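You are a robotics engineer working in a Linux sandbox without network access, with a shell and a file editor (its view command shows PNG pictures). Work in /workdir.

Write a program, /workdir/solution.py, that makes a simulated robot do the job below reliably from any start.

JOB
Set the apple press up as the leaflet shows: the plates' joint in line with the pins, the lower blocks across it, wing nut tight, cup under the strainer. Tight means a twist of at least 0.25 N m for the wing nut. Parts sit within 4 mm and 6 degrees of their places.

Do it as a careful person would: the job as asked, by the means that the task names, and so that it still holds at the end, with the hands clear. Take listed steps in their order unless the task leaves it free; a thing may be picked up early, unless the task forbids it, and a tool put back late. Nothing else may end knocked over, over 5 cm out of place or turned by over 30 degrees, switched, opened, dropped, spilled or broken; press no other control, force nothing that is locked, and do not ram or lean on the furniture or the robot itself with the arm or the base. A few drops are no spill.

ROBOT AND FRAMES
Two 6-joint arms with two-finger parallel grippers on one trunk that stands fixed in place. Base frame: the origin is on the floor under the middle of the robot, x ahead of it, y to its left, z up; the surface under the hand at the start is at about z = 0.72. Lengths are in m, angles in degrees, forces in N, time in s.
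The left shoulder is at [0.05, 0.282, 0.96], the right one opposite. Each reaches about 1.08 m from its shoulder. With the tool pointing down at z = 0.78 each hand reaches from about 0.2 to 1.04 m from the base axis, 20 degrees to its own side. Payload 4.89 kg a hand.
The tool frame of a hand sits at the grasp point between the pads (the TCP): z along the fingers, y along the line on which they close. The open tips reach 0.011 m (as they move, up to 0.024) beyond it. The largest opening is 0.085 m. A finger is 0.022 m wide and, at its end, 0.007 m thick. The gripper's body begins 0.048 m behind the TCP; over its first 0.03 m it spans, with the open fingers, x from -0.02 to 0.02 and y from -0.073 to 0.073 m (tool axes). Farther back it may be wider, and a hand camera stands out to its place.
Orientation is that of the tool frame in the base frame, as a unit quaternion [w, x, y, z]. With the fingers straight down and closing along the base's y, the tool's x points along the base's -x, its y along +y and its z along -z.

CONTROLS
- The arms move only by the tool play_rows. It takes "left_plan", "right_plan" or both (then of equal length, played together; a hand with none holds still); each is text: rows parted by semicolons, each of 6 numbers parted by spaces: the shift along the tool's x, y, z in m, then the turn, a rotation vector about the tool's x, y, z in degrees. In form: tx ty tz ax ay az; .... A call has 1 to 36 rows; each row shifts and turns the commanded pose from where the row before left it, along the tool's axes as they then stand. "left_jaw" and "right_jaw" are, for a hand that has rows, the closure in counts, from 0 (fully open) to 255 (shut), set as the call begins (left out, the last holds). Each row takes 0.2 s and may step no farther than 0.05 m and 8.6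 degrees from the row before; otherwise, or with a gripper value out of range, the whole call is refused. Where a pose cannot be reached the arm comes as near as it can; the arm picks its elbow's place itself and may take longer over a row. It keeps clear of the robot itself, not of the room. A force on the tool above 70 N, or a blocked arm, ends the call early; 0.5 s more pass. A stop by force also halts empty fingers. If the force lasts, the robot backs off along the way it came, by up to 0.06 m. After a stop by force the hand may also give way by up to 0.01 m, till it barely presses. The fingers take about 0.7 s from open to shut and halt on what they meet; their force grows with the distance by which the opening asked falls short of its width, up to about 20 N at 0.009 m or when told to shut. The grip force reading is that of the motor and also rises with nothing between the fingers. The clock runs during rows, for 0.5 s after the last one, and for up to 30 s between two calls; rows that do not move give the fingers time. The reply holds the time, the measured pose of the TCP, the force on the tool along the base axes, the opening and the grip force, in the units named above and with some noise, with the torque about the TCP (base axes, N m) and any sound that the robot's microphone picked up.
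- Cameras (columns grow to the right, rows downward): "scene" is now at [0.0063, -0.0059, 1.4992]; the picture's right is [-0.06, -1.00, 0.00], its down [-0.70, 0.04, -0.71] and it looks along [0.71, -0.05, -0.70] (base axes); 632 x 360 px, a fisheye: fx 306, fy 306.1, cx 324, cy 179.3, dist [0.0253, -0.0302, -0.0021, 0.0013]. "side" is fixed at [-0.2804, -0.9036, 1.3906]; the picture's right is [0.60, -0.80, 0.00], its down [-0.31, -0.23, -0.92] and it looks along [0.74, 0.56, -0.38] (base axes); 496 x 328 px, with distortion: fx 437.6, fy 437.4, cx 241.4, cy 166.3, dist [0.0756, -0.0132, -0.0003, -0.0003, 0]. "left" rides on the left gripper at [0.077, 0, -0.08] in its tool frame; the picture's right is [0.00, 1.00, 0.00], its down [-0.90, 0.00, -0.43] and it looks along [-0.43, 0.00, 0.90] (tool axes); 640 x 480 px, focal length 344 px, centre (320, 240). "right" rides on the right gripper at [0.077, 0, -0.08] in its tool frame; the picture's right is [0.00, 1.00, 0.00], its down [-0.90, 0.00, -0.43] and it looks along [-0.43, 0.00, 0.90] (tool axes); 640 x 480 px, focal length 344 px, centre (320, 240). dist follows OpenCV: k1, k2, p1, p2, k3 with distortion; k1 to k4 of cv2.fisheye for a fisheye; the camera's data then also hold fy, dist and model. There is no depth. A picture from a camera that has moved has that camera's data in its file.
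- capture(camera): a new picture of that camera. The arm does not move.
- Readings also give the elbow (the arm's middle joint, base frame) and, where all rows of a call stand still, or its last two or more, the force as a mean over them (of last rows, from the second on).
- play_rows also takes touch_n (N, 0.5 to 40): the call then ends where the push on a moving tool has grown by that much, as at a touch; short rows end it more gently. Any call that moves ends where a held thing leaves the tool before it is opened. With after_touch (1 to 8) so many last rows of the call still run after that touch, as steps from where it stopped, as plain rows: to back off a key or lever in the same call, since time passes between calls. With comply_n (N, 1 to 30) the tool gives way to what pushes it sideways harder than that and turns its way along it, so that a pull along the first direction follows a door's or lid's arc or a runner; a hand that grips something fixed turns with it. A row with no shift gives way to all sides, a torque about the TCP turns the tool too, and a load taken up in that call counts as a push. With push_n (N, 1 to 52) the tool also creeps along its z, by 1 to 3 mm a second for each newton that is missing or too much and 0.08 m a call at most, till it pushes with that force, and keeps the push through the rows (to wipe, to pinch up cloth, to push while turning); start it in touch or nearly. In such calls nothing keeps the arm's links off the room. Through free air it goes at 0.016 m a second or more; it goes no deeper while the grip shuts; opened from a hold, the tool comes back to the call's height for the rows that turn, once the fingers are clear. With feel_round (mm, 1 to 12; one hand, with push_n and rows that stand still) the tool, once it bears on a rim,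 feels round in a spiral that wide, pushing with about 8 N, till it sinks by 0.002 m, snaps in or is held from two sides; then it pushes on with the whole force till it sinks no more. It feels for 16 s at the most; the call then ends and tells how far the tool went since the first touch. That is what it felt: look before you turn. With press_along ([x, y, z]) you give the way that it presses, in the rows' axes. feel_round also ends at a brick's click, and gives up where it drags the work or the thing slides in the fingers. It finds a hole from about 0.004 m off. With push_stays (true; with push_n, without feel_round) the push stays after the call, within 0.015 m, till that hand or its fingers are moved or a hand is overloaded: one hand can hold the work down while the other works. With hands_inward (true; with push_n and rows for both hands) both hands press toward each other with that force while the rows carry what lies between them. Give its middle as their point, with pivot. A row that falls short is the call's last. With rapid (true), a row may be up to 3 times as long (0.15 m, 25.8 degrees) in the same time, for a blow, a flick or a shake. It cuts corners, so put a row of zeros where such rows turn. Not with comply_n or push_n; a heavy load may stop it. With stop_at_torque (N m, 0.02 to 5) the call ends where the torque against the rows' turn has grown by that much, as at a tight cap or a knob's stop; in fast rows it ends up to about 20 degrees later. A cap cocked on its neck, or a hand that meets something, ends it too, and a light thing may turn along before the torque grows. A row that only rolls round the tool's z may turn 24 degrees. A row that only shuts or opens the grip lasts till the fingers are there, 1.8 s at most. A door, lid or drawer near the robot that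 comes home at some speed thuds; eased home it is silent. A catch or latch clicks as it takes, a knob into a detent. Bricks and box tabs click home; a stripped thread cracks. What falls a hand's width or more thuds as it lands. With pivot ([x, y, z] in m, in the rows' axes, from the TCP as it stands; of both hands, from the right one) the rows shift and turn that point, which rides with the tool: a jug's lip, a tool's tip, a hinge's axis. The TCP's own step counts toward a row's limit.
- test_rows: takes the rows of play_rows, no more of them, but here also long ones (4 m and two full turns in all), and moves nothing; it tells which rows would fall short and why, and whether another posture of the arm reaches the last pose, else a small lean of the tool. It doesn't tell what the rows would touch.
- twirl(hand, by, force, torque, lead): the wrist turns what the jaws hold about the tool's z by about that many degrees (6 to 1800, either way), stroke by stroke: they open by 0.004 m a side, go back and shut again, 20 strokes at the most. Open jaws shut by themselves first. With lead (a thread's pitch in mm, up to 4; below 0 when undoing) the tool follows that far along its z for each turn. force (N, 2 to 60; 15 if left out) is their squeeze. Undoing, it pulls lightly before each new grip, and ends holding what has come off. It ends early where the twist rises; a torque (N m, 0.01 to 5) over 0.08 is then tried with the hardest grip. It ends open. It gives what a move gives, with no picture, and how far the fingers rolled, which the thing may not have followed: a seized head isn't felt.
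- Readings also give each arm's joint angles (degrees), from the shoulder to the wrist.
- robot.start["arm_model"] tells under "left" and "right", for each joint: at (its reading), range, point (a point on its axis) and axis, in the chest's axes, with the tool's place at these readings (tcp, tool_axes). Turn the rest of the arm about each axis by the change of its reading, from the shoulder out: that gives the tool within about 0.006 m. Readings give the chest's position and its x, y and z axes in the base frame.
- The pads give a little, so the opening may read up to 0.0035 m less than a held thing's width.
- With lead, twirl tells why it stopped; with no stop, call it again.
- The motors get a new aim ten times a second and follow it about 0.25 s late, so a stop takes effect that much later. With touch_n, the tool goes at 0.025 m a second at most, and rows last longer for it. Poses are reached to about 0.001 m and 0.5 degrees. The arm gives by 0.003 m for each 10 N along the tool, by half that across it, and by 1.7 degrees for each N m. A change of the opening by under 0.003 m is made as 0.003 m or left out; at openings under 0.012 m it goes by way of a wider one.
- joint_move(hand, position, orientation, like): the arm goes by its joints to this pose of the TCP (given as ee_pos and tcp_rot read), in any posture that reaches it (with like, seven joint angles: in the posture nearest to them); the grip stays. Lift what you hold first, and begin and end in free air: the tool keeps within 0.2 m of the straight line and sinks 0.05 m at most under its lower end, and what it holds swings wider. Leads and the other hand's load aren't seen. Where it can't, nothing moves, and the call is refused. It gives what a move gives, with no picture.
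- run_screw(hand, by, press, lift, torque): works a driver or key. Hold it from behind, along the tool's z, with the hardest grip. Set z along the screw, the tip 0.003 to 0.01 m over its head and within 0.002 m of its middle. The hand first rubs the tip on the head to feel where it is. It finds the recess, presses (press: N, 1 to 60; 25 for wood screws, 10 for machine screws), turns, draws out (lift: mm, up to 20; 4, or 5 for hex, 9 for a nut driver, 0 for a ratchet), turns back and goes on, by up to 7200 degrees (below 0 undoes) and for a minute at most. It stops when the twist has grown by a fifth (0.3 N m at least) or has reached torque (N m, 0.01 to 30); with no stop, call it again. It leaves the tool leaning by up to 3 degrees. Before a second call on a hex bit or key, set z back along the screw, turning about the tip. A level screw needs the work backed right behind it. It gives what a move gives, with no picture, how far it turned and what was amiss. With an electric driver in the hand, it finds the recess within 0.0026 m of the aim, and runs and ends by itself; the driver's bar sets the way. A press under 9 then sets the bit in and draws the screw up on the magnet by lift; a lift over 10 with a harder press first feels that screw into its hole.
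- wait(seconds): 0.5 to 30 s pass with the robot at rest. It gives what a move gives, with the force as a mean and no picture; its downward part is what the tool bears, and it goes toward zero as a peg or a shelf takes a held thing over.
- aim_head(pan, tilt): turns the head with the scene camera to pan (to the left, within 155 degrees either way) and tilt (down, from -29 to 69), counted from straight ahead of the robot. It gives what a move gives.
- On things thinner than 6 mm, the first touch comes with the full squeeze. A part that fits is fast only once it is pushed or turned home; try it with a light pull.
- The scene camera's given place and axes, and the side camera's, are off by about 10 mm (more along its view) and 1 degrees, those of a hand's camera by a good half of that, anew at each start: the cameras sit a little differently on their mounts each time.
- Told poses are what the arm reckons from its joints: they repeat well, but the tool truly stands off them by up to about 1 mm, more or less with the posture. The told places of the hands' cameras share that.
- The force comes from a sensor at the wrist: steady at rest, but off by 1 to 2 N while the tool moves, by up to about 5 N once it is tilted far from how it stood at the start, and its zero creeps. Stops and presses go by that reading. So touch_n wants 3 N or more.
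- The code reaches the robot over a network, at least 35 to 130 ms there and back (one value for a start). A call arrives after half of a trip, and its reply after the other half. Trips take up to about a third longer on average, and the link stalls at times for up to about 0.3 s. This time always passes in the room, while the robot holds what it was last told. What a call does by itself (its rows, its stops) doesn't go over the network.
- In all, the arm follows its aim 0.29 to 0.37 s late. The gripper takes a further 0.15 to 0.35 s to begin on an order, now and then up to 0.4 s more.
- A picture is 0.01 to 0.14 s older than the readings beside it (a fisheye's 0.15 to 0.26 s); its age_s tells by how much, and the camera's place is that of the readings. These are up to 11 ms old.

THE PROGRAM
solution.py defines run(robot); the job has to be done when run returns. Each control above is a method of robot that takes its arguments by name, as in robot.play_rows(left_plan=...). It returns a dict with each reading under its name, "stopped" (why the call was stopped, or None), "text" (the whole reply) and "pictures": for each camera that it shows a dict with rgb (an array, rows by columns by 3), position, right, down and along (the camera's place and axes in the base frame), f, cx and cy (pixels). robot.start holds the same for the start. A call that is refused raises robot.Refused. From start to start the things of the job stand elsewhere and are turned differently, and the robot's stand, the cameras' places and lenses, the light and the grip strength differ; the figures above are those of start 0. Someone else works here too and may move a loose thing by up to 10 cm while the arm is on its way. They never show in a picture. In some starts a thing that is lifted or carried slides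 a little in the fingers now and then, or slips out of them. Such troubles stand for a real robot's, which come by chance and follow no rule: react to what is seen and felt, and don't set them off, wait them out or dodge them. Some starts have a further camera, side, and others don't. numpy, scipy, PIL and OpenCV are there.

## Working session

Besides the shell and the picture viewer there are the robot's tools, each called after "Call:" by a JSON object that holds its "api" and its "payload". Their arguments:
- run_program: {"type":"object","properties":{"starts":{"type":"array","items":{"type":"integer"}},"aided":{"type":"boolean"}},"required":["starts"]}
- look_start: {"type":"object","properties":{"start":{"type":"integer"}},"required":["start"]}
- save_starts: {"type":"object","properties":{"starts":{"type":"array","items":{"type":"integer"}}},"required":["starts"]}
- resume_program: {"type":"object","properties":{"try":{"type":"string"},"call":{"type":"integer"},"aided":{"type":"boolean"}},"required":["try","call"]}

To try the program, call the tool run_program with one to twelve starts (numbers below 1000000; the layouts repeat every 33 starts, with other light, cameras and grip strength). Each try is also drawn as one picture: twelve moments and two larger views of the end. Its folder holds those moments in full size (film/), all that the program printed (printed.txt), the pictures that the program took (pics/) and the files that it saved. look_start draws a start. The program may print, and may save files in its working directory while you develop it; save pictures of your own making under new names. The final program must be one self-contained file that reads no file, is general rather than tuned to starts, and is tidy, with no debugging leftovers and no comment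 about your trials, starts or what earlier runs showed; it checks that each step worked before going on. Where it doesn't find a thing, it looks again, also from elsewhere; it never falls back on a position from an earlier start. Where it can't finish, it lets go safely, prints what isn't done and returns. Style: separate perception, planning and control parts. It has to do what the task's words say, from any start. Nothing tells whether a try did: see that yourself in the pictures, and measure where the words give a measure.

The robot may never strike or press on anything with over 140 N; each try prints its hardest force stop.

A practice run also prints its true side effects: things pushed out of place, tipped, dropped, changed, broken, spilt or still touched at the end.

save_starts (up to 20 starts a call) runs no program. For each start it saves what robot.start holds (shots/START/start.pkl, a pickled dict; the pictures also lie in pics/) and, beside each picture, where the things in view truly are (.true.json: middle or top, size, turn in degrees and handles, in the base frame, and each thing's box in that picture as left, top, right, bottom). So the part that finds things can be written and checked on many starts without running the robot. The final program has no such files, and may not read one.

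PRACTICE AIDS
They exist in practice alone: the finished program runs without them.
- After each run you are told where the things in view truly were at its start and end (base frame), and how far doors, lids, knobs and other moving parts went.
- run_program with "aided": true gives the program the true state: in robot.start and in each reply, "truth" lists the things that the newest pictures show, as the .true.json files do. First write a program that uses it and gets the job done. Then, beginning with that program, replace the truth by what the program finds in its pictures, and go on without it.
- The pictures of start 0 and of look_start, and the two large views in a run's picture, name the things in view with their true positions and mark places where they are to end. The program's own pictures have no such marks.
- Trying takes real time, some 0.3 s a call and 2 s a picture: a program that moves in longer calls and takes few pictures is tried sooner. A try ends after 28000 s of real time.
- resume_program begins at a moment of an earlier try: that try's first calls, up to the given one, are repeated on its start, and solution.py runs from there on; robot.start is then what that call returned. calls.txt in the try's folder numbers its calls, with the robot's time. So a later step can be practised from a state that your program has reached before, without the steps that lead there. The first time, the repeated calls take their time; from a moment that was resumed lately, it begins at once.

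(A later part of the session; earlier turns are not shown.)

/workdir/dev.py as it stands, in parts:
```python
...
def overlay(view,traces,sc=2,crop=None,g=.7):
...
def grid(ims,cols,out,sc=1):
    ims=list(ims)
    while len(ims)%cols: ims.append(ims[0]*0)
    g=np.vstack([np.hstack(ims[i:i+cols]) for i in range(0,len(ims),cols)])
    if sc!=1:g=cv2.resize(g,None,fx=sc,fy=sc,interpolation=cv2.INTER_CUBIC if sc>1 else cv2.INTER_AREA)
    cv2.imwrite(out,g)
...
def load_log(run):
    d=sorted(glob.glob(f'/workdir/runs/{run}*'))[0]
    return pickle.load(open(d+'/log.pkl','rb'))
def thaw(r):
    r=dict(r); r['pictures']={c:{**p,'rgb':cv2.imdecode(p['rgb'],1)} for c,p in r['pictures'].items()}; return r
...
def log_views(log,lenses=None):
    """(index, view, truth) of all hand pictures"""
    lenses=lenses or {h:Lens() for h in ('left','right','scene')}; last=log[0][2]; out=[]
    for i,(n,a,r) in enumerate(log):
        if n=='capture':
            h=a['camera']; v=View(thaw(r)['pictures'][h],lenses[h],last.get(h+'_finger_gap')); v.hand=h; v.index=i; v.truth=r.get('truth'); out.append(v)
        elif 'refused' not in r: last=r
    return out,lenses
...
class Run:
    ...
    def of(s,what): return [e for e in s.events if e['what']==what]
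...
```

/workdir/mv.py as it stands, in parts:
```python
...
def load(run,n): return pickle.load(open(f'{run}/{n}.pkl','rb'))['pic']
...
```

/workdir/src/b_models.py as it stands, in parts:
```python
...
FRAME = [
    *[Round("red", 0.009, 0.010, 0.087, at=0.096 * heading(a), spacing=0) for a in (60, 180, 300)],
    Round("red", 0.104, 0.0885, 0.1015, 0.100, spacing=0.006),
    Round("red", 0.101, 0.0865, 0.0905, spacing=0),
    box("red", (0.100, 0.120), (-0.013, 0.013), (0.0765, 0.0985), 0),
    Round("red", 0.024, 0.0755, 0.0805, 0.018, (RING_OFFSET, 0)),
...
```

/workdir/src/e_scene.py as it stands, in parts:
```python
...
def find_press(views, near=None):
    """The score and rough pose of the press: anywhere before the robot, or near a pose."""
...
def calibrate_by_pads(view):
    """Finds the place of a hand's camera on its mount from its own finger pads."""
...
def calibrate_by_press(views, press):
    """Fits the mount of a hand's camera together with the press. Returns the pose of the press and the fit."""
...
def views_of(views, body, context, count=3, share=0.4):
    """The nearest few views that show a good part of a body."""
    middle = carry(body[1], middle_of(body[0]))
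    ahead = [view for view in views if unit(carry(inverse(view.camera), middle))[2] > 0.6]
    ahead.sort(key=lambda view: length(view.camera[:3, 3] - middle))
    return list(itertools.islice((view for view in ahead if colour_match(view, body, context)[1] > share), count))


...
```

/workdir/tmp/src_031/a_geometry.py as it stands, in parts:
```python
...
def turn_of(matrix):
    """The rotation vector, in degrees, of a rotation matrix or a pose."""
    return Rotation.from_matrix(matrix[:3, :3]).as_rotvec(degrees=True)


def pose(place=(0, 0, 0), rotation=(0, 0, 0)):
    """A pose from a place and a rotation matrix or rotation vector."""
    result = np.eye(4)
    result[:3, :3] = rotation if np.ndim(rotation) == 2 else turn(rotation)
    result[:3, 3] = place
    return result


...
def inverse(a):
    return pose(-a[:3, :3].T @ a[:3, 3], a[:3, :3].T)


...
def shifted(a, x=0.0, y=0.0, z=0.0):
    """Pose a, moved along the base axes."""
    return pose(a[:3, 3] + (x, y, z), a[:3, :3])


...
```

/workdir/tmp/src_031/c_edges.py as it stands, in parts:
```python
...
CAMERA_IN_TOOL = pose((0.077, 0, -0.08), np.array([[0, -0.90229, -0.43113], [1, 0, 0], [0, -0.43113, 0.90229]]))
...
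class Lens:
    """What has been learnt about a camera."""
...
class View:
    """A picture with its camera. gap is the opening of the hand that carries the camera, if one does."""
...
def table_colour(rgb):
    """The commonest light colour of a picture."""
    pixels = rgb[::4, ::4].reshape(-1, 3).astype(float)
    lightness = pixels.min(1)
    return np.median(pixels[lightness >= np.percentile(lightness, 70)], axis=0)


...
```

View /workdir/tmp/o.png

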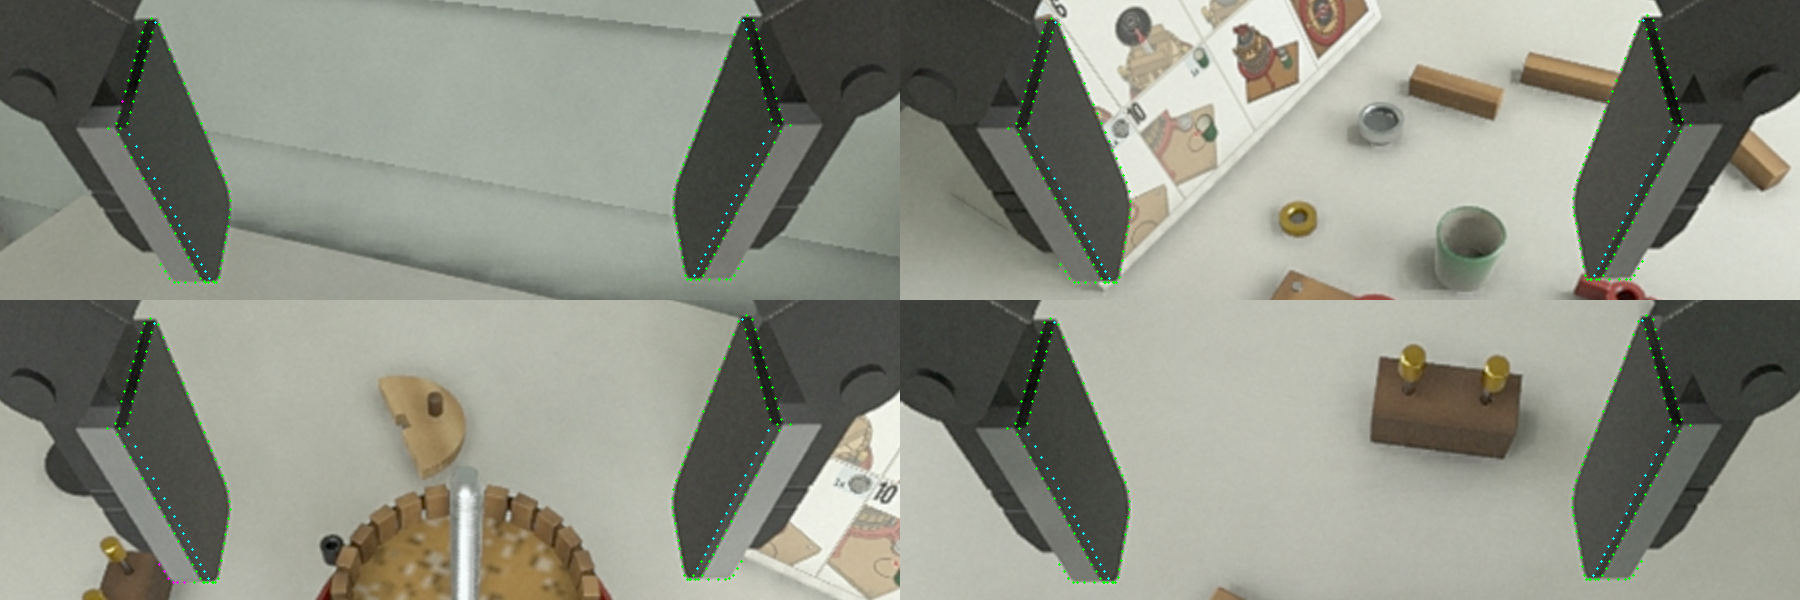

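```bash
cd /workdir; cat > tmp/t77.py <<'E'
import sys; sys.path.insert(0,'/workdir')
from dev import *
R=Run('034_start77')
L=R.log; V,lenses=log_views(L[:31]); V=[v for v in V if v.hand=='right']
lens=lenses['right']; lens.white=np.median([table_colour(v.rgb) for v in V],axis=0)
print([ (v.focal,v.middle) for v in V[:1]], [(v.index,v.gap) for v in V])
_,p0=find_press([View(thaw(L[0][2])['pictures']['scene'],lenses['scene'])])
for dz in (0,0.004,-0.004):
    calibrate_by_pads(V[-1])
    _,press=find_press(V,p0); press=shifted(press,z=dz)
    S=views_of(V,(FRAME,press),[],6)
    p,f=calibrate_by_press(S,press); print(dz,[v.index for v in S],p[:3,3].round(4),f.values.round(2),round(f.support,3))
    if dz==0: grid([overlay(v,f.traces,2,(640,640)) for v in S],3,'tmp/o.png')
E
python tmp/t77.py; python -c "
import json
for t in json.load(open('/workdir/shots/77/pics/000_scene.true.json'))['things']: print(t['name'],t['centre'],t.get('foot_top_z'),t['yaw'])"
```

```text
[(343.8, array([319.5, 239.5]))] [(6, 0.0851), (9, 0.0851), (12, 0.0851), (15, 0.0851), (18, 0.0851), (21, 0.0851), (24, 0.0851), (27, 0.0851), (30, 0.0851)]
0 [30, 15, 24, 9, 27, 6] [ 0.786  -0.1041  0.7139] [ -0.54  -0.26 -14.52   0.03  -0.19   0.46   0.    -0.15  -6.07  -0.19] 0.723
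0.004 [30, 15, 24, 9, 27, 6] [ 0.786  -0.1042  0.7139] [ -0.54  -0.26 -14.52   0.03  -0.19   0.46  -0.    -0.15 -10.06  -0.19] 0.723
-0.004 [30, 15, 24, 9, 27, 6] [ 0.786  -0.1041  0.7139] [ -0.54  -0.25 -14.52   0.03  -0.19   0.46   0.    -0.15  -2.09  -0.19] 0.723
basket pin [0.733, 0.164, 0.757] [0.724, 0.79] -69.0
basket pin [0.777, 0.182, 0.757] [0.724, 0.79] -69.0
half plate [0.57, -0.135, 0.736] [0.72, 0.752] 62.0
half plate [1.053, 0.044, 0.736] [0.72, 0.752] -136.0
oak block [0.755, -0.628, 0.731] [0.72, 0.742] -173.0
oak block [0.58, -0.61, 0.731] [0.72, 0.742] -36.0
oak block [0.847, -0.56, 0.731] [0.72, 0.742] 3.0
oak block [0.613, -0.338, 0.731] [0.72, 0.742] 177.0
iron pressure disc [0.888, 0.312, 0.729] [0.72, 0.738] -151.0
brass washer [0.913, -0.359, 0.724] [0.72, 0.729] -145.0
little strainer [0.893, -0.486, 0.73] [0.72, 0.741] -5.0
green enamel cup [0.762, -0.376, 0.744] [0.72, 0.768] -19.0
wing nut [0.631, -0.391, 0.735] [0.72, 0.75] 1.0
pin holder [0.755, 0.173, 0.737] [0.72, 0.754] 21.0
```

View /workdir/tmp/o.png

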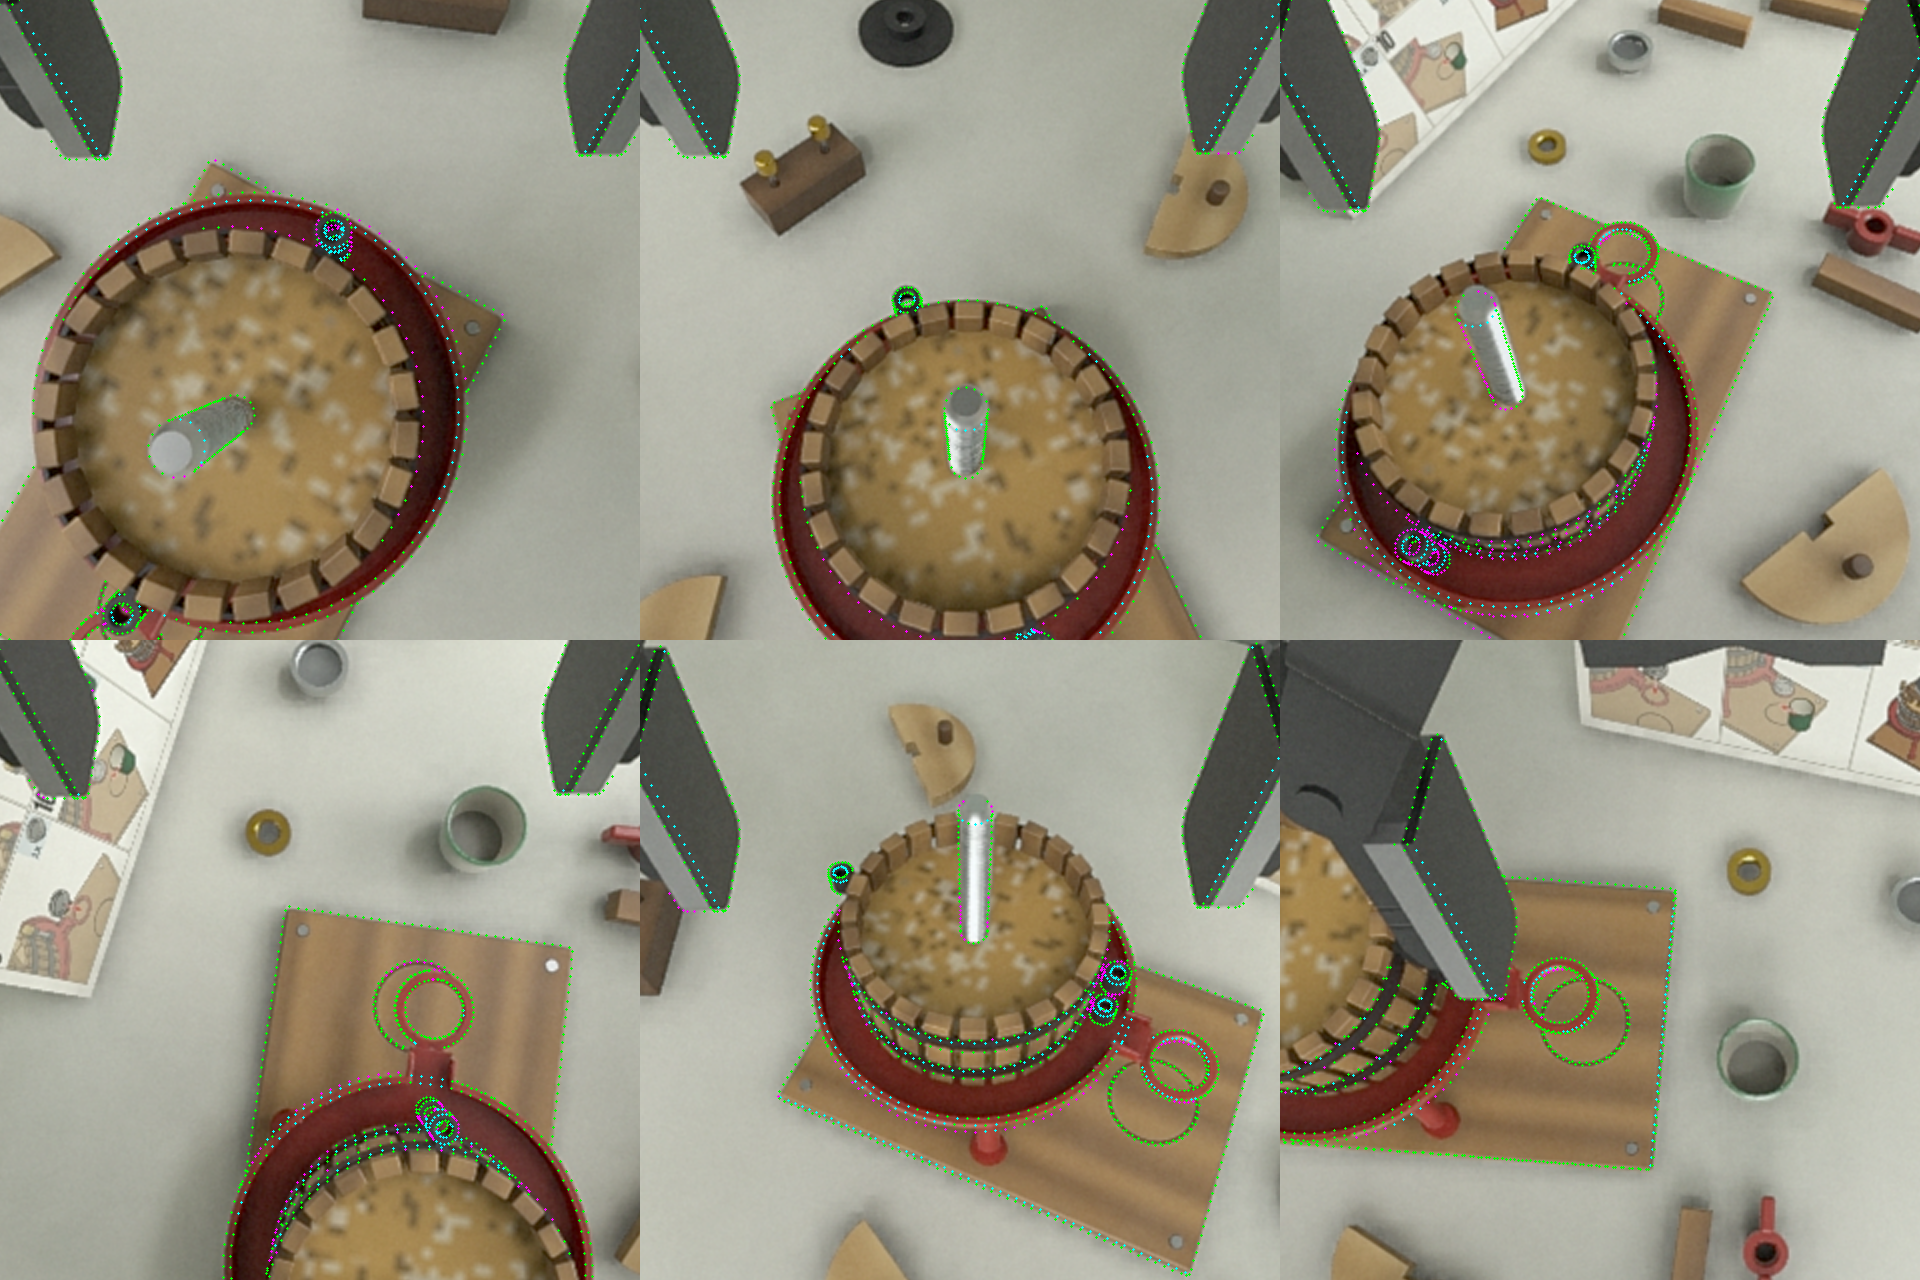

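```bash
cd /workdir; grep -l -- "-14.5" runs/0[23]*/debug.txt; cat > tmp/t77.py <<'E'
import sys; sys.path.insert(0,'/workdir')
from dev import *
from multiprocessing import Pool
def one(run):
    R=Run(run); out=[]
    cal=R.of('calibrate_by_press'); n=cal[-1]['call']+1
    L=R.log; VV,lenses=log_views(L[:n])
    for h in ('left','right'):
        V=[v for v in VV if v.hand==h]; lens=lenses[h]; lens.white=R.lenses[h].white
        row=[]
        for s in (0.97,0.98,0.99,1,1.01,1.02,1.03):
            for v in V: v.focal=343.8*s
            pf=calibrate_by_pads(V[-1])
            S=views_of(V,(FRAME,R.press),[],6)
            p,f=calibrate_by_press(S,inverse(R.lenses[h].drift)@R.press); row.append(f'{s}: z{(p[2,3]-.72)*1e3:5.1f} m{f.values[2]:5.1f} {pf.support:.2f} {f.support:.3f}')
        out.append(f'{run} {h[0]} '+' | '.join(row))
    return '\n'.join(out)
if __name__=='__main__':
    with Pool(4) as P:
        for r in P.map(one,sys.argv[1:]): print(r)
E
nproc; python tmp/t77.py 034_start77 034_start76 034_start75 034_start68
```

```text
runs/021_start1/debug.txt
runs/024_start1/debug.txt
runs/027_start9/debug.txt
runs/028_start1/debug.txt
runs/034_start69/debug.txt
runs/034_start77/debug.txt
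2
034_start77 l 0.97: z  4.2 m  5.9 0.71 0.625 | 0.98: z  1.9 m  4.9 0.73 0.681 | 0.99: z -0.0 m  4.0 0.76 0.719 | 1: z -1.5 m  3.0 0.77 0.740 | 1.01: z -4.3 m  2.1 0.78 0.721 | 1.02: z -7.5 m  1.2 0.78 0.678 | 1.03: z-10.8 m  0.3 0.77 0.642
034_start77 r 0.97: z  0.7 m-11.4 0.84 0.739 | 0.98: z -1.5 m-12.4 0.89 0.754 | 0.99: z -3.8 m-13.5 0.91 0.746 | 1: z -6.1 m-14.5 0.93 0.723 | 1.01: z -9.1 m-15.6 0.93 0.687 | 1.02: z-11.3 m-16.7 0.93 0.653 | 1.03: z-13.5 m-17.8 0.91 0.628
034_start76 l 0.97: z  4.2 m  3.7 0.79 0.596 | 0.98: z  2.4 m  2.7 0.84 0.637 | 0.99: z  1.3 m  1.7 0.88 0.696 | 1: z -1.3 m  0.7 0.90 0.740 | 1.01: z -4.5 m -0.3 0.91 0.734 | 1.02: z -8.1 m -1.3 0.90 0.692 | 1.03: z-11.8 m -2.4 0.88 0.634
034_start76 r 0.97: z  7.5 m -3.2 0.82 0.718 | 0.98: z  5.1 m -4.2 0.87 0.761 | 0.99: z  3.1 m -5.2 0.89 0.802 | 1: z  1.0 m -6.2 0.91 0.826 | 1.01: z -1.7 m -7.2 0.91 0.815 | 1.02: z -4.4 m -8.2 0.90 0.772 | 1.03: z -6.6 m -9.2 0.88 0.712
034_start75 l 0.97: z  5.1 m 10.7 0.74 0.627 | 0.98: z  3.1 m  9.9 0.80 0.675 | 0.99: z  1.2 m  9.0 0.85 0.720 | 1: z -1.4 m  8.2 0.89 0.739 | 1.01: z -4.2 m  7.3 0.91 0.720 | 1.02: z -6.7 m  6.5 0.90 0.673 | 1.03: z -9.2 m  5.7 0.87 0.614
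034_start75 r 0.97: z 11.4 m 12.4 0.73 0.680 | 0.98: z  8.1 m 11.7 0.70 0.723 | 0.99: z  4.8 m 10.9 0.79 0.769 | 1: z  1.4 m 10.2 0.81 0.796 | 1.01: z -1.8 m  9.4 0.81 0.791 | 1.02: z -4.8 m  8.7 0.80 0.753 | 1.03: z -7.8 m  7.9 0.78 0.704
034_start68 l 0.97: z  7.8 m -6.3 0.80 0.696 | 0.98: z  4.6 m -7.4 0.85 0.728 | 0.99: z  1.7 m -8.5 0.89 0.759 | 1: z -0.6 m -9.6 0.91 0.766 | 1.01: z -4.1 m-10.7 0.91 0.769 | 1.02: z -7.6 m-11.8 0.90 0.750 | 1.03: z-11.4 m-12.9 0.89 0.719
034_start68 r 0.97: z  7.9 m -8.1 0.83 0.685 | 0.98: z  5.2 m -9.1 0.88 0.738 | 0.99: z  2.5 m-10.2 0.91 0.781 | 1: z -0.1 m-11.2 0.93 0.793 | 1.01: z -2.5 m-12.3 0.93 0.773 | 1.02: z -4.8 m-13.3 0.93 0.732 | 1.03: z -7.1 m-14.3 0.91 0.683
```

```bash
cd /workdir; grep -H -- "-14.5" runs/0[23]*/debug.txt | grep calibrated; cat > tmp/t78.py <<'E'
import sys; sys.path.insert(0,'/workdir')
from dev import *
for d in sorted(glob.glob('/workdir/runs/034*'))+glob.glob('/workdir/runs/028_start1')+glob.glob('/workdir/runs/027_start9'):
    L=pickle.load(open(d+'/log.pkl','rb')); r=L[0][2]; s=d[-11:]
    for h in ('left','right'):
        p=thaw(r)['pictures'][h]; v=View(p,Lens()); T=pose(r[h+'_ee_pos'],Rotation.from_quat(np.roll(r[h+'_tcp_rot'],-1)).as_matrix())
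        D=inverse(CAMERA_IN_TOOL)@inverse(T)@v.given
        s+=f' | {h} {(D[:3,3]*1e3).round(1)} {turn_of(D).round(2)} f {p["f"]} {p["cx"]} {p["cy"]}'
    print(s)
print({k:v for k,v in p.items() if k!='rgb'})
E
python tmp/t78.py
```

```text
runs/024_start1/debug.txt:[32] calibrated 6 0.71 [  4.82  -4.56 -14.53  -0.49   0.5    0.53   3.21  -0.37   0.22  -0.07]
runs/028_start1/debug.txt:[30] calibrated 6 0.79 [  4.86  -4.56 -14.54  -0.49   0.49   0.53   3.09  -0.48  -0.    -0.09]
runs/034_start69/debug.txt:[58] calibrated 6 0.81 [ -1.54  -0.69 -14.51  -0.2    0.55   0.16  -1.54   0.53  -3.52   2.03]
runs/034_start77/debug.txt:[30] calibrated 6 0.72 [ -0.54  -0.26 -14.52   0.03  -0.19   0.46   0.    -0.15  -6.07  -0.19]
034_start68 | left [ 0.  -0.3  1.1] [ 0.02 -0.02 -0.11] f 343.8 320.0 240.0 | right [-0.3  0.1 -0.1] [ 0.01 -0.06 -0.02] f 343.8 320.0 240.0
034_start69 | left [-0.2  0.1  2.7] [ 0.13  0.01 -0.01] f 343.8 320.0 240.0 | right [-0.5  0.6 -0.1] [0.13 0.01 0.  ] f 343.8 320.0 240.0
034_start70 | left [-0.1 -0.9  1. ] [ 0.04 -0.06 -0.05] f 343.8 320.0 240.0 | right [ 0.4 -0.  -0.1] [ 0.07 -0.02 -0.06] f 343.8 320.0 240.0
034_start71 | left [ 0.3 -1.1  0.8] [ 0.07 -0.03  0.02] f 343.8 320.0 240.0 | right [ 0.2 -0.  -0.4] [ 0.06  0.05 -0.02] f 343.8 320.0 240.0
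034_start72 | left [-0.2 -0.1  1.2] [0.08 0.05 0.01] f 343.8 320.0 240.0 | right [-0.5  0.4 -0.1] [ 0.06  0.01 -0.03] f 343.8 320.0 240.0
034_start73 | left [0.1 0.1 1.4] [0.07 0.04 0.09] f 343.8 320.0 240.0 | right [-0.7  0.1  0. ] [-0.01  0.15  0.03] f 343.8 320.0 240.0
034_start74 | left [-0.9 -0.8  1.4] [0.03 0.01 0.05] f 343.8 320.0 240.0 | right [-0.3 -0.4 -0.3] [ 0.02 -0.03 -0.01] f 343.8 320.0 240.0
034_start75 | left [ 0.  -0.3  1.8] [0.09 0.09 0.05] f 343.8 320.0 240.0 | right [-0.4  0.5 -0.2] [0.07 0.08 0.04] f 343.8 320.0 240.0
034_start76 | left [0.5 0.2 1.2] [ 0.08 -0.01  0.02] f 343.8 320.0 240.0 | right [-0.2  0.5  0.3] [ 0.03 -0.03 -0.03] f 343.8 320.0 240.0
034_start77 | left [-0.1 -0.9  0.8] [ 0.09 -0.05  0.06] f 343.8 320.0 240.0 | right [ 0.2 -0.5  6.9] [ 0.11 -0.03  0.08] f 343.8 320.0 240.0
034_start78 | left [ 0.7 -0.3  1.5] [ 0.2   0.   -0.07] f 343.8 320.0 240.0 | right [0.2 0.9 0.1] [0.12 0.04 0.  ] f 343.8 320.0 240.0
034_start79 | left [ 0.5 -0.3  1.1] [ 0.18  0.14 -0.01] f 343.8 320.0 240.0 | right [ 0.2  0.5 -0.1] [0.14 0.08 0.02] f 343.8 320.0 240.0
/028_start1 | left [ 0.8 -0.5  1.2] [ 0.14 -0.02  0.1 ] f 343.8 320.0 240.0 | right [0.3 0.6 1. ] [0.2  0.04 0.1 ] f 343.8 320.0 240.0
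/027_start9 | left [ 0.5 -0.9  1.4] [ 0.02  0.07 -0.01] f 343.8 320.0 240.0 | right [0.  0.5 0.1] [ 0.03 -0.04  0.05] f 343.8 320.0 240.0
{'position': array([ 0.3886, -0.0949,  1.2597]), 'right': array([ 0.0011,  1.    , -0.0003]), 'down': array([ 0.9025, -0.0009,  0.4307]), 'along': array([ 0.4307, -0.0008, -0.9025]), 'f': 343.8, 'cx': 320.0, 'cy': 240.0, 'age_s': 0.026}
```

```bash
cd /workdir; cat > tmp/t78.py <<'E'
import sys; sys.path.insert(0,'/workdir')
from dev import *
for d in sorted(glob.glob('/workdir/runs/034*'))+glob.glob('/workdir/runs/028_start1'):
    L=pickle.load(open(d+'/log.pkl','rb')); s=d[-11:]; D={'left':[],'right':[]}; E={'left':[],'right':[]}
    for i,(n,a,r) in enumerate(L):
        if n=='capture' and a['camera'] in D:
            h=a['camera']; p=r['pictures'][h]; w=L[i-1][2]
            given=pose(p['position'],Rotation.from_matrix(np.c_[p["right"],p["down"],p["along"]]).as_matrix())
            T=pose(w[h+'_ee_pos'],Rotation.from_quat(np.roll(w[h+'_tcp_rot'],-1)).as_matrix())
            X=inverse(CAMERA_IN_TOOL)@inverse(T)@given; D[h].append([*X[:3,3]*1e3,*turn_of(X)])
    for h in D: s+=f' | {h[0]} {np.mean(D[h],0).round(2)} sd {np.std(D[h],0).round(2)}'
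    print(s)
print([k for k in r], [k for k in L[i-1][2]])
c=next(r for n,a,r in L if n=='capture'); print([k for k in c]); print(c['text'])
E
python tmp/t78.py
```

```text
034_start68 | l [ 0.06 -0.29  1.21  0.04  0.03 -0.06] sd [0.41 0.36 0.21 0.05 0.04 0.05] | r [-0.38  0.2  -0.13  0.07 -0.   -0.06] sd [0.27 0.42 0.26 0.06 0.04 0.04]
034_start69 | l [ 0.21 -0.34  2.35  0.06 -0.02 -0.03] sd [0.39 0.29 0.29 0.05 0.06 0.04] | r [-0.38  0.25 -0.15  0.08  0.01  0.  ] sd [0.24 0.29 0.26 0.05 0.05 0.04]
034_start70 | l [-0.1  -0.82  0.85  0.03 -0.01 -0.02] sd [0.46 0.34 0.35 0.05 0.04 0.06] | r [ 0.48  0.32 -0.16  0.08 -0.01 -0.02] sd [0.27 0.38 0.31 0.04 0.05 0.04]
034_start71 | l [-0.09 -0.9   0.59  0.06  0.01 -0.01] sd [0.34 0.36 0.37 0.04 0.06 0.05] | r [ 0.34  0.22 -0.13  0.06  0.    0.  ] sd [0.27 0.29 0.31 0.05 0.06 0.04]
034_start72 | l [-0.1  -0.33  1.36  0.06  0.04 -0.05] sd [0.44 0.35 0.23 0.05 0.05 0.05] | r [-0.27  0.04 -0.36  0.05  0.05 -0.02] sd [0.28 0.36 0.26 0.05 0.05 0.05]
034_start73 | l [ 0.18 -0.55  1.44  0.08  0.01  0.05] sd [0.4  0.33 0.27 0.08 0.07 0.06] | r [-0.38  0.36 -0.07  0.02  0.02  0.05] sd [0.33 0.38 0.32 0.07 0.05 0.06]
034_start74 | l [-0.43 -1.05  1.3   0.03 -0.02  0.06] sd [0.35 0.48 0.37 0.04 0.06 0.05] | r [-0.1  -0.07 -0.48  0.04 -0.02  0.06] sd [0.56 0.32 0.25 0.05 0.05 0.04]
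034_start75 | l [-0.03 -0.36  1.38  0.07  0.05  0.03] sd [0.49 0.41 0.24 0.09 0.07 0.06] | r [-0.43  0.21 -0.22  0.02  0.03  0.04] sd [0.3  0.37 0.28 0.09 0.06 0.05]
034_start76 | l [ 0.28 -0.45  1.1   0.04  0.01 -0.02] sd [0.29 0.35 0.23 0.04 0.06 0.04] | r [-0.24  0.36  0.04  0.06 -0.01 -0.03] sd [0.36 0.3  0.28 0.05 0.05 0.03]
034_start77 | l [-0.39 -0.77  0.72  0.06 -0.03  0.  ] sd [0.23 0.46 0.36 0.05 0.05 0.04] | r [ 0.26 -0.09  6.79  0.08 -0.03  0.03] sd [0.29 0.24 0.22 0.04 0.05 0.04]
034_start78 | l [ 0.41 -1.07  0.93  0.08 -0.03 -0.02] sd [0.36 0.37 0.51 0.05 0.07 0.05] | r [0.08 0.56 0.1  0.1  0.02 0.02] sd [0.43 0.29 0.28 0.06 0.07 0.04]
034_start79 | l [ 0.3  -0.56  0.92  0.12  0.02 -0.02] sd [0.22 0.47 0.35 0.06 0.1  0.06] | r [-0.08  0.58  0.18  0.09  0.07  0.05] sd [0.34 0.21 0.19 0.07 0.06 0.05]
/028_start1 | l [ 0.06 -0.44  1.05  0.06 -0.03  0.05] sd [0.32 0.45 0.28 0.06 0.08 0.06] | r [ 0.05  0.4   0.91  0.08 -0.02  0.07] sd [0.51 0.27 0.18 0.08 0.07 0.05]
['stopped', 'text', 'time_s', 'left_ee_pos', 'left_tcp_rot', 'left_force', 'left_wrist_torque', 'left_finger_gap', 'left_grip_force', 'left_joint angles', 'left_elbow', 'right_ee_pos', 'right_tcp_rot', 'right_force', 'right_wrist_torque', 'right_finger_gap', 'right_grip_force', 'right_joint angles', 'right_elbow', "right joints allow a turn about the tool's z of", 'chest position', 'chest axes', 'head pan, tilt', 'truth', 'pictures'] ['stopped', 'text', 'time_s', 'left_ee_pos', 'left_tcp_rot', 'left_force', 'left_mean force', 'left_wrist_torque', 'left_finger_gap', 'left_grip_force', 'left_joint angles', 'left_elbow', 'right_ee_pos', 'right_tcp_rot', 'right_force', 'right_mean force', 'right_wrist_torque', 'right_finger_gap', 'right_grip_force', 'right_joint angles', 'right_elbow', 'chest position',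 'chest axes', 'head pan, tilt', 'truth', 'pictures']
['stopped', 'text', 'taken', 'truth', 'pictures']
taken
```

```bash
cd /workdir; cat > tmp/t79.py <<'E'
import sys; sys.path.insert(0,'/workdir')
from dev import *
from multiprocessing import Pool
def one(run):
    R=Run(run); out=run
    cal=R.of('calibrate_by_press'); n=cal[-1]['call']+1
    L=R.log; VV,lenses=log_views(L[:n]); res=[]
    for h in ('left','right'):
        V=[v for v in VV if v.hand==h]; lens=lenses[h]; lens.white=R.lenses[h].white
        G=[v.given.copy() for v in V]
        for mode in 'AB':
            for v,g in zip(V,G):
                v.given=g.copy()
                if mode=='B':
                    t=g@inverse(CAMERA_IN_TOOL); t[:3,3]=L[v.index-1][2][h+'_ee_pos']; v.given=t@CAMERA_IN_TOOL
            pf=calibrate_by_pads(V[-1])
            S=views_of(V,(FRAME,R.press),[],6)
            p,f=calibrate_by_press(S,inverse(R.lenses[h].drift)@R.press); res.append([*(p[:3,3]-[*R.press[:2,3],.72])*1e3,f.support])
    return run,np.array(res)
if __name__=='__main__':
    with Pool(2) as P:
        A=[]
        for run,r in P.map(one,[f'034_start{k}' for k in range(68,80)]):
            print(run,' z lA lB rA rB',r[:,2].round(1),'sup',r[:,3].round(3),'l-r A',(r[0]-r[2])[:2].round(1),'B',(r[1]-r[3])[:2].round(1)); A.append(r)
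    print(np.mean(A,0).round(3))
E
python tmp/t79.py; python - <<'E'
import sys; sys.path.insert(0,'/workdir')
from dev import *
L=load_log('034_start76')
print(L[5][2]['left_tcp_rot'],L[5][2]['left_ee_pos'])
for i,(n,a,r) in enumerate(L[:330]):
    if n=='capture' and a['camera']=='left':
        h=a['camera']; p=r['pictures'][h]; w=L[i-1][2]
        given=pose(p['position'],Rotation.from_matrix(np.c_[p["right"],p["down"],p["along"]]).as_matrix())
        t=given@inverse(CAMERA_IN_TOOL); print(i,np.round(w[h+'_ee_pos'],3),((t[:3,3]-w[h+'_ee_pos'])*1e3).round(1), t[:3,0].round(2), t[:3,2].round(2))
E
```

```text
034_start68  z lA lB rA rB [-0.6  0.6 -0.1 -0.1] sup [0.766 0.767 0.793 0.793] l-r A [ 0.9 -0.1] B [ 0.6 -0.4]
034_start69  z lA lB rA rB [-2.6 -0.3  0.9  0.8] sup [0.813 0.814 0.749 0.748] l-r A [-1.5  0.5] B [-1.9  0.3]
034_start70  z lA lB rA rB [-0.3  0.8  1.3  1.1] sup [0.785 0.789 0.775 0.775] l-r A [-0.3 -0.7] B [ 0.  -0.3]
034_start71  z lA lB rA rB [-0.7  0.3  1.1  0.9] sup [0.657 0.661 0.784 0.784] l-r A [ 0.3 -0.1] B [0.3 0.2]
034_start72  z lA lB rA rB [-1.5 -0.   0.4  0. ] sup [0.728 0.725 0.785 0.786] l-r A [ 0.1 -0.7] B [-0.2 -1.1]
034_start73  z lA lB rA rB [-0.4  1.3  0.5  0.3] sup [0.747 0.747 0.765 0.761] l-r A [0.5 1.7] B [0.5 1.2]
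034_start74  z lA lB rA rB [-1.4  0.2  0.6  0. ] sup [0.708 0.711 0.819 0.825] l-r A [ 1.6 -0.1] B [1.1 0.2]
034_start75  z lA lB rA rB [-1.4 -0.1  1.4  1.2] sup [0.739 0.74  0.796 0.794] l-r A [0.1 0. ] B [-0.2 -0.3]
034_start76  z lA lB rA rB [-1.3 -0.3  1.   0.8] sup [0.74  0.741 0.826 0.826] l-r A [-0.6  0.8] B [-0.5  0.2]
034_start77  z lA lB rA rB [-1.5 -0.1 -6.1 -0.5] sup [0.74  0.733 0.723 0.777] l-r A [-0.6 -1.8] B [-0.8 -0.7]
034_start78  z lA lB rA rB [-0.8  0.9  0.7  0.4] sup [0.762 0.759 0.784 0.782] l-r A [-0.6 -0.3] B [ 0.1 -0.7]
034_start79  z lA lB rA rB [-0.8  0.5  0.9  0.5] sup [0.691 0.69  0.815 0.814] l-r A [-1.3 -0.7] B [-1.  -1.2]
[[-0.122 -0.125 -1.114  0.74 ]
 [-0.258 -0.162  0.317  0.74 ]
 [-0.002 -0.004  0.216  0.784]
 [-0.1    0.052  0.453  0.789]]
[0.001, -0.426, 0.905, 0.0] [0.3683, 0.5874, 1.1105]
37 [0.844 0.34  1.11 ] [ 0.2  0.1 -1.2] [-0.1  -0.94  0.34] [-0.03 -0.34 -0.94]
40 [0.844 0.41  1.11 ] [ 0.5  0.3 -1.2] [0.01 1.   0.  ] [-0.  0. -1.]
43 [0.774 0.06  1.109] [ 0.5  0.4 -1.1] [-0.45 -0.89  0.  ] [-0.01  0.   -1.  ]
46 [0.494 0.27  1.11 ] [ 0.7  0.3 -1. ] [-0.94  0.33  0.01] [-0.  0. -1.]
49 [0.914 0.269 1.039] [ 0.4  0.5 -1.4] [-0.94  0.17 -0.31] [ 0.31 -0.05 -0.95]
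52 [ 0.774 -0.01   1.04 ] [ 0.4  0.3 -1.1] [ 0.52  0.85 -0.  ] [-0. -0. -1.]
55 [0.704 0.06  1.11 ] [ 0.5  0.6 -1.2] [-0.27  0.96 -0.  ] [-0.01 -0.   -1.  ]
58 [ 0.705 -0.08   1.11 ] [ 0.4  0.3 -1.3] [-0.95 -0.12 -0.3 ] [ 0.3   0.03 -0.95]
61 [0.699 0.347 0.876] [ 0.3  0.3 -1.4] [-0.98 -0.   -0.18] [ 0.18 -0.   -0.98]
70 [0.786 0.083 0.982] [ 0.3  0.1 -1.2] [ 0.    0.99 -0.17] [ 0.   -0.17 -0.99]
86 [0.787 0.091 0.966] [ 0.4  0.2 -1.1] [ 0.    0.98 -0.18] [ 0.02 -0.18 -0.98]
89 [0.655 0.365 0.875] [ 0.7  0.2 -1.1] [-0.95  0.25 -0.18] [ 0.17 -0.05 -0.98]
99 [ 0.787 -0.09   0.982] [ 0.4  0.4 -1.1] [-0.85  0.49 -0.17] [ 0.15 -0.09 -0.98]
114 [ 0.778 -0.086  0.966] [ 0.7  0.7 -1.5] [-0.86  0.49 -0.15] [ 0.14 -0.06 -0.99]
119 [0.766 0.479 0.831] [ 0.5  0.  -1. ] [-0.27  0.95 -0.17] [ 0.05 -0.17 -0.98]
130 [ 0.713 -0.006  0.948] [ 0.7  0.3 -1.5] [-0.95 -0.26 -0.17] [ 0.17  0.05 -0.98]
141 [ 0.738 -0.008  0.959] [ 0.7  0.1 -1.1] [-0.95 -0.25 -0.16] [ 0.16  0.04 -0.99]
144 [0.744 0.214 0.83 ] [ 0.4  0.1 -1.2] [-0.71 -0.71 -0.  ] [ 0.01 -0.01 -1.  ]
153 [0.837 0.095 0.947] [ 0.2 -0.1 -1.5] [-1.  0.  0.] [-0.    0.01 -1.  ]
165 [ 0.825 -0.004  0.957] [ 0.3  0.2 -1.4] [-1.  0.  0.] [-0. -0. -1.]
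239 [0.546 0.045 1.038] [ 0.4  0.2 -1.3] [-0.68  0.18 -0.71] [ 0.68 -0.18 -0.71]
282 [1.018 0.103 0.822] [ 0.6  0.3 -1.1] [-0.76  0.42 -0.5 ] [ 0.44 -0.24 -0.87]
291 [ 0.783 -0.004  1.019] [ 0.5  0.3 -1.2] [-0.84  0.23 -0.5 ] [ 0.48 -0.13 -0.87]
302 [0.756 0.003 1.006] [ 0.4  0.4 -1.4] [-0.84  0.22 -0.49] [ 0.48 -0.13 -0.87]
```

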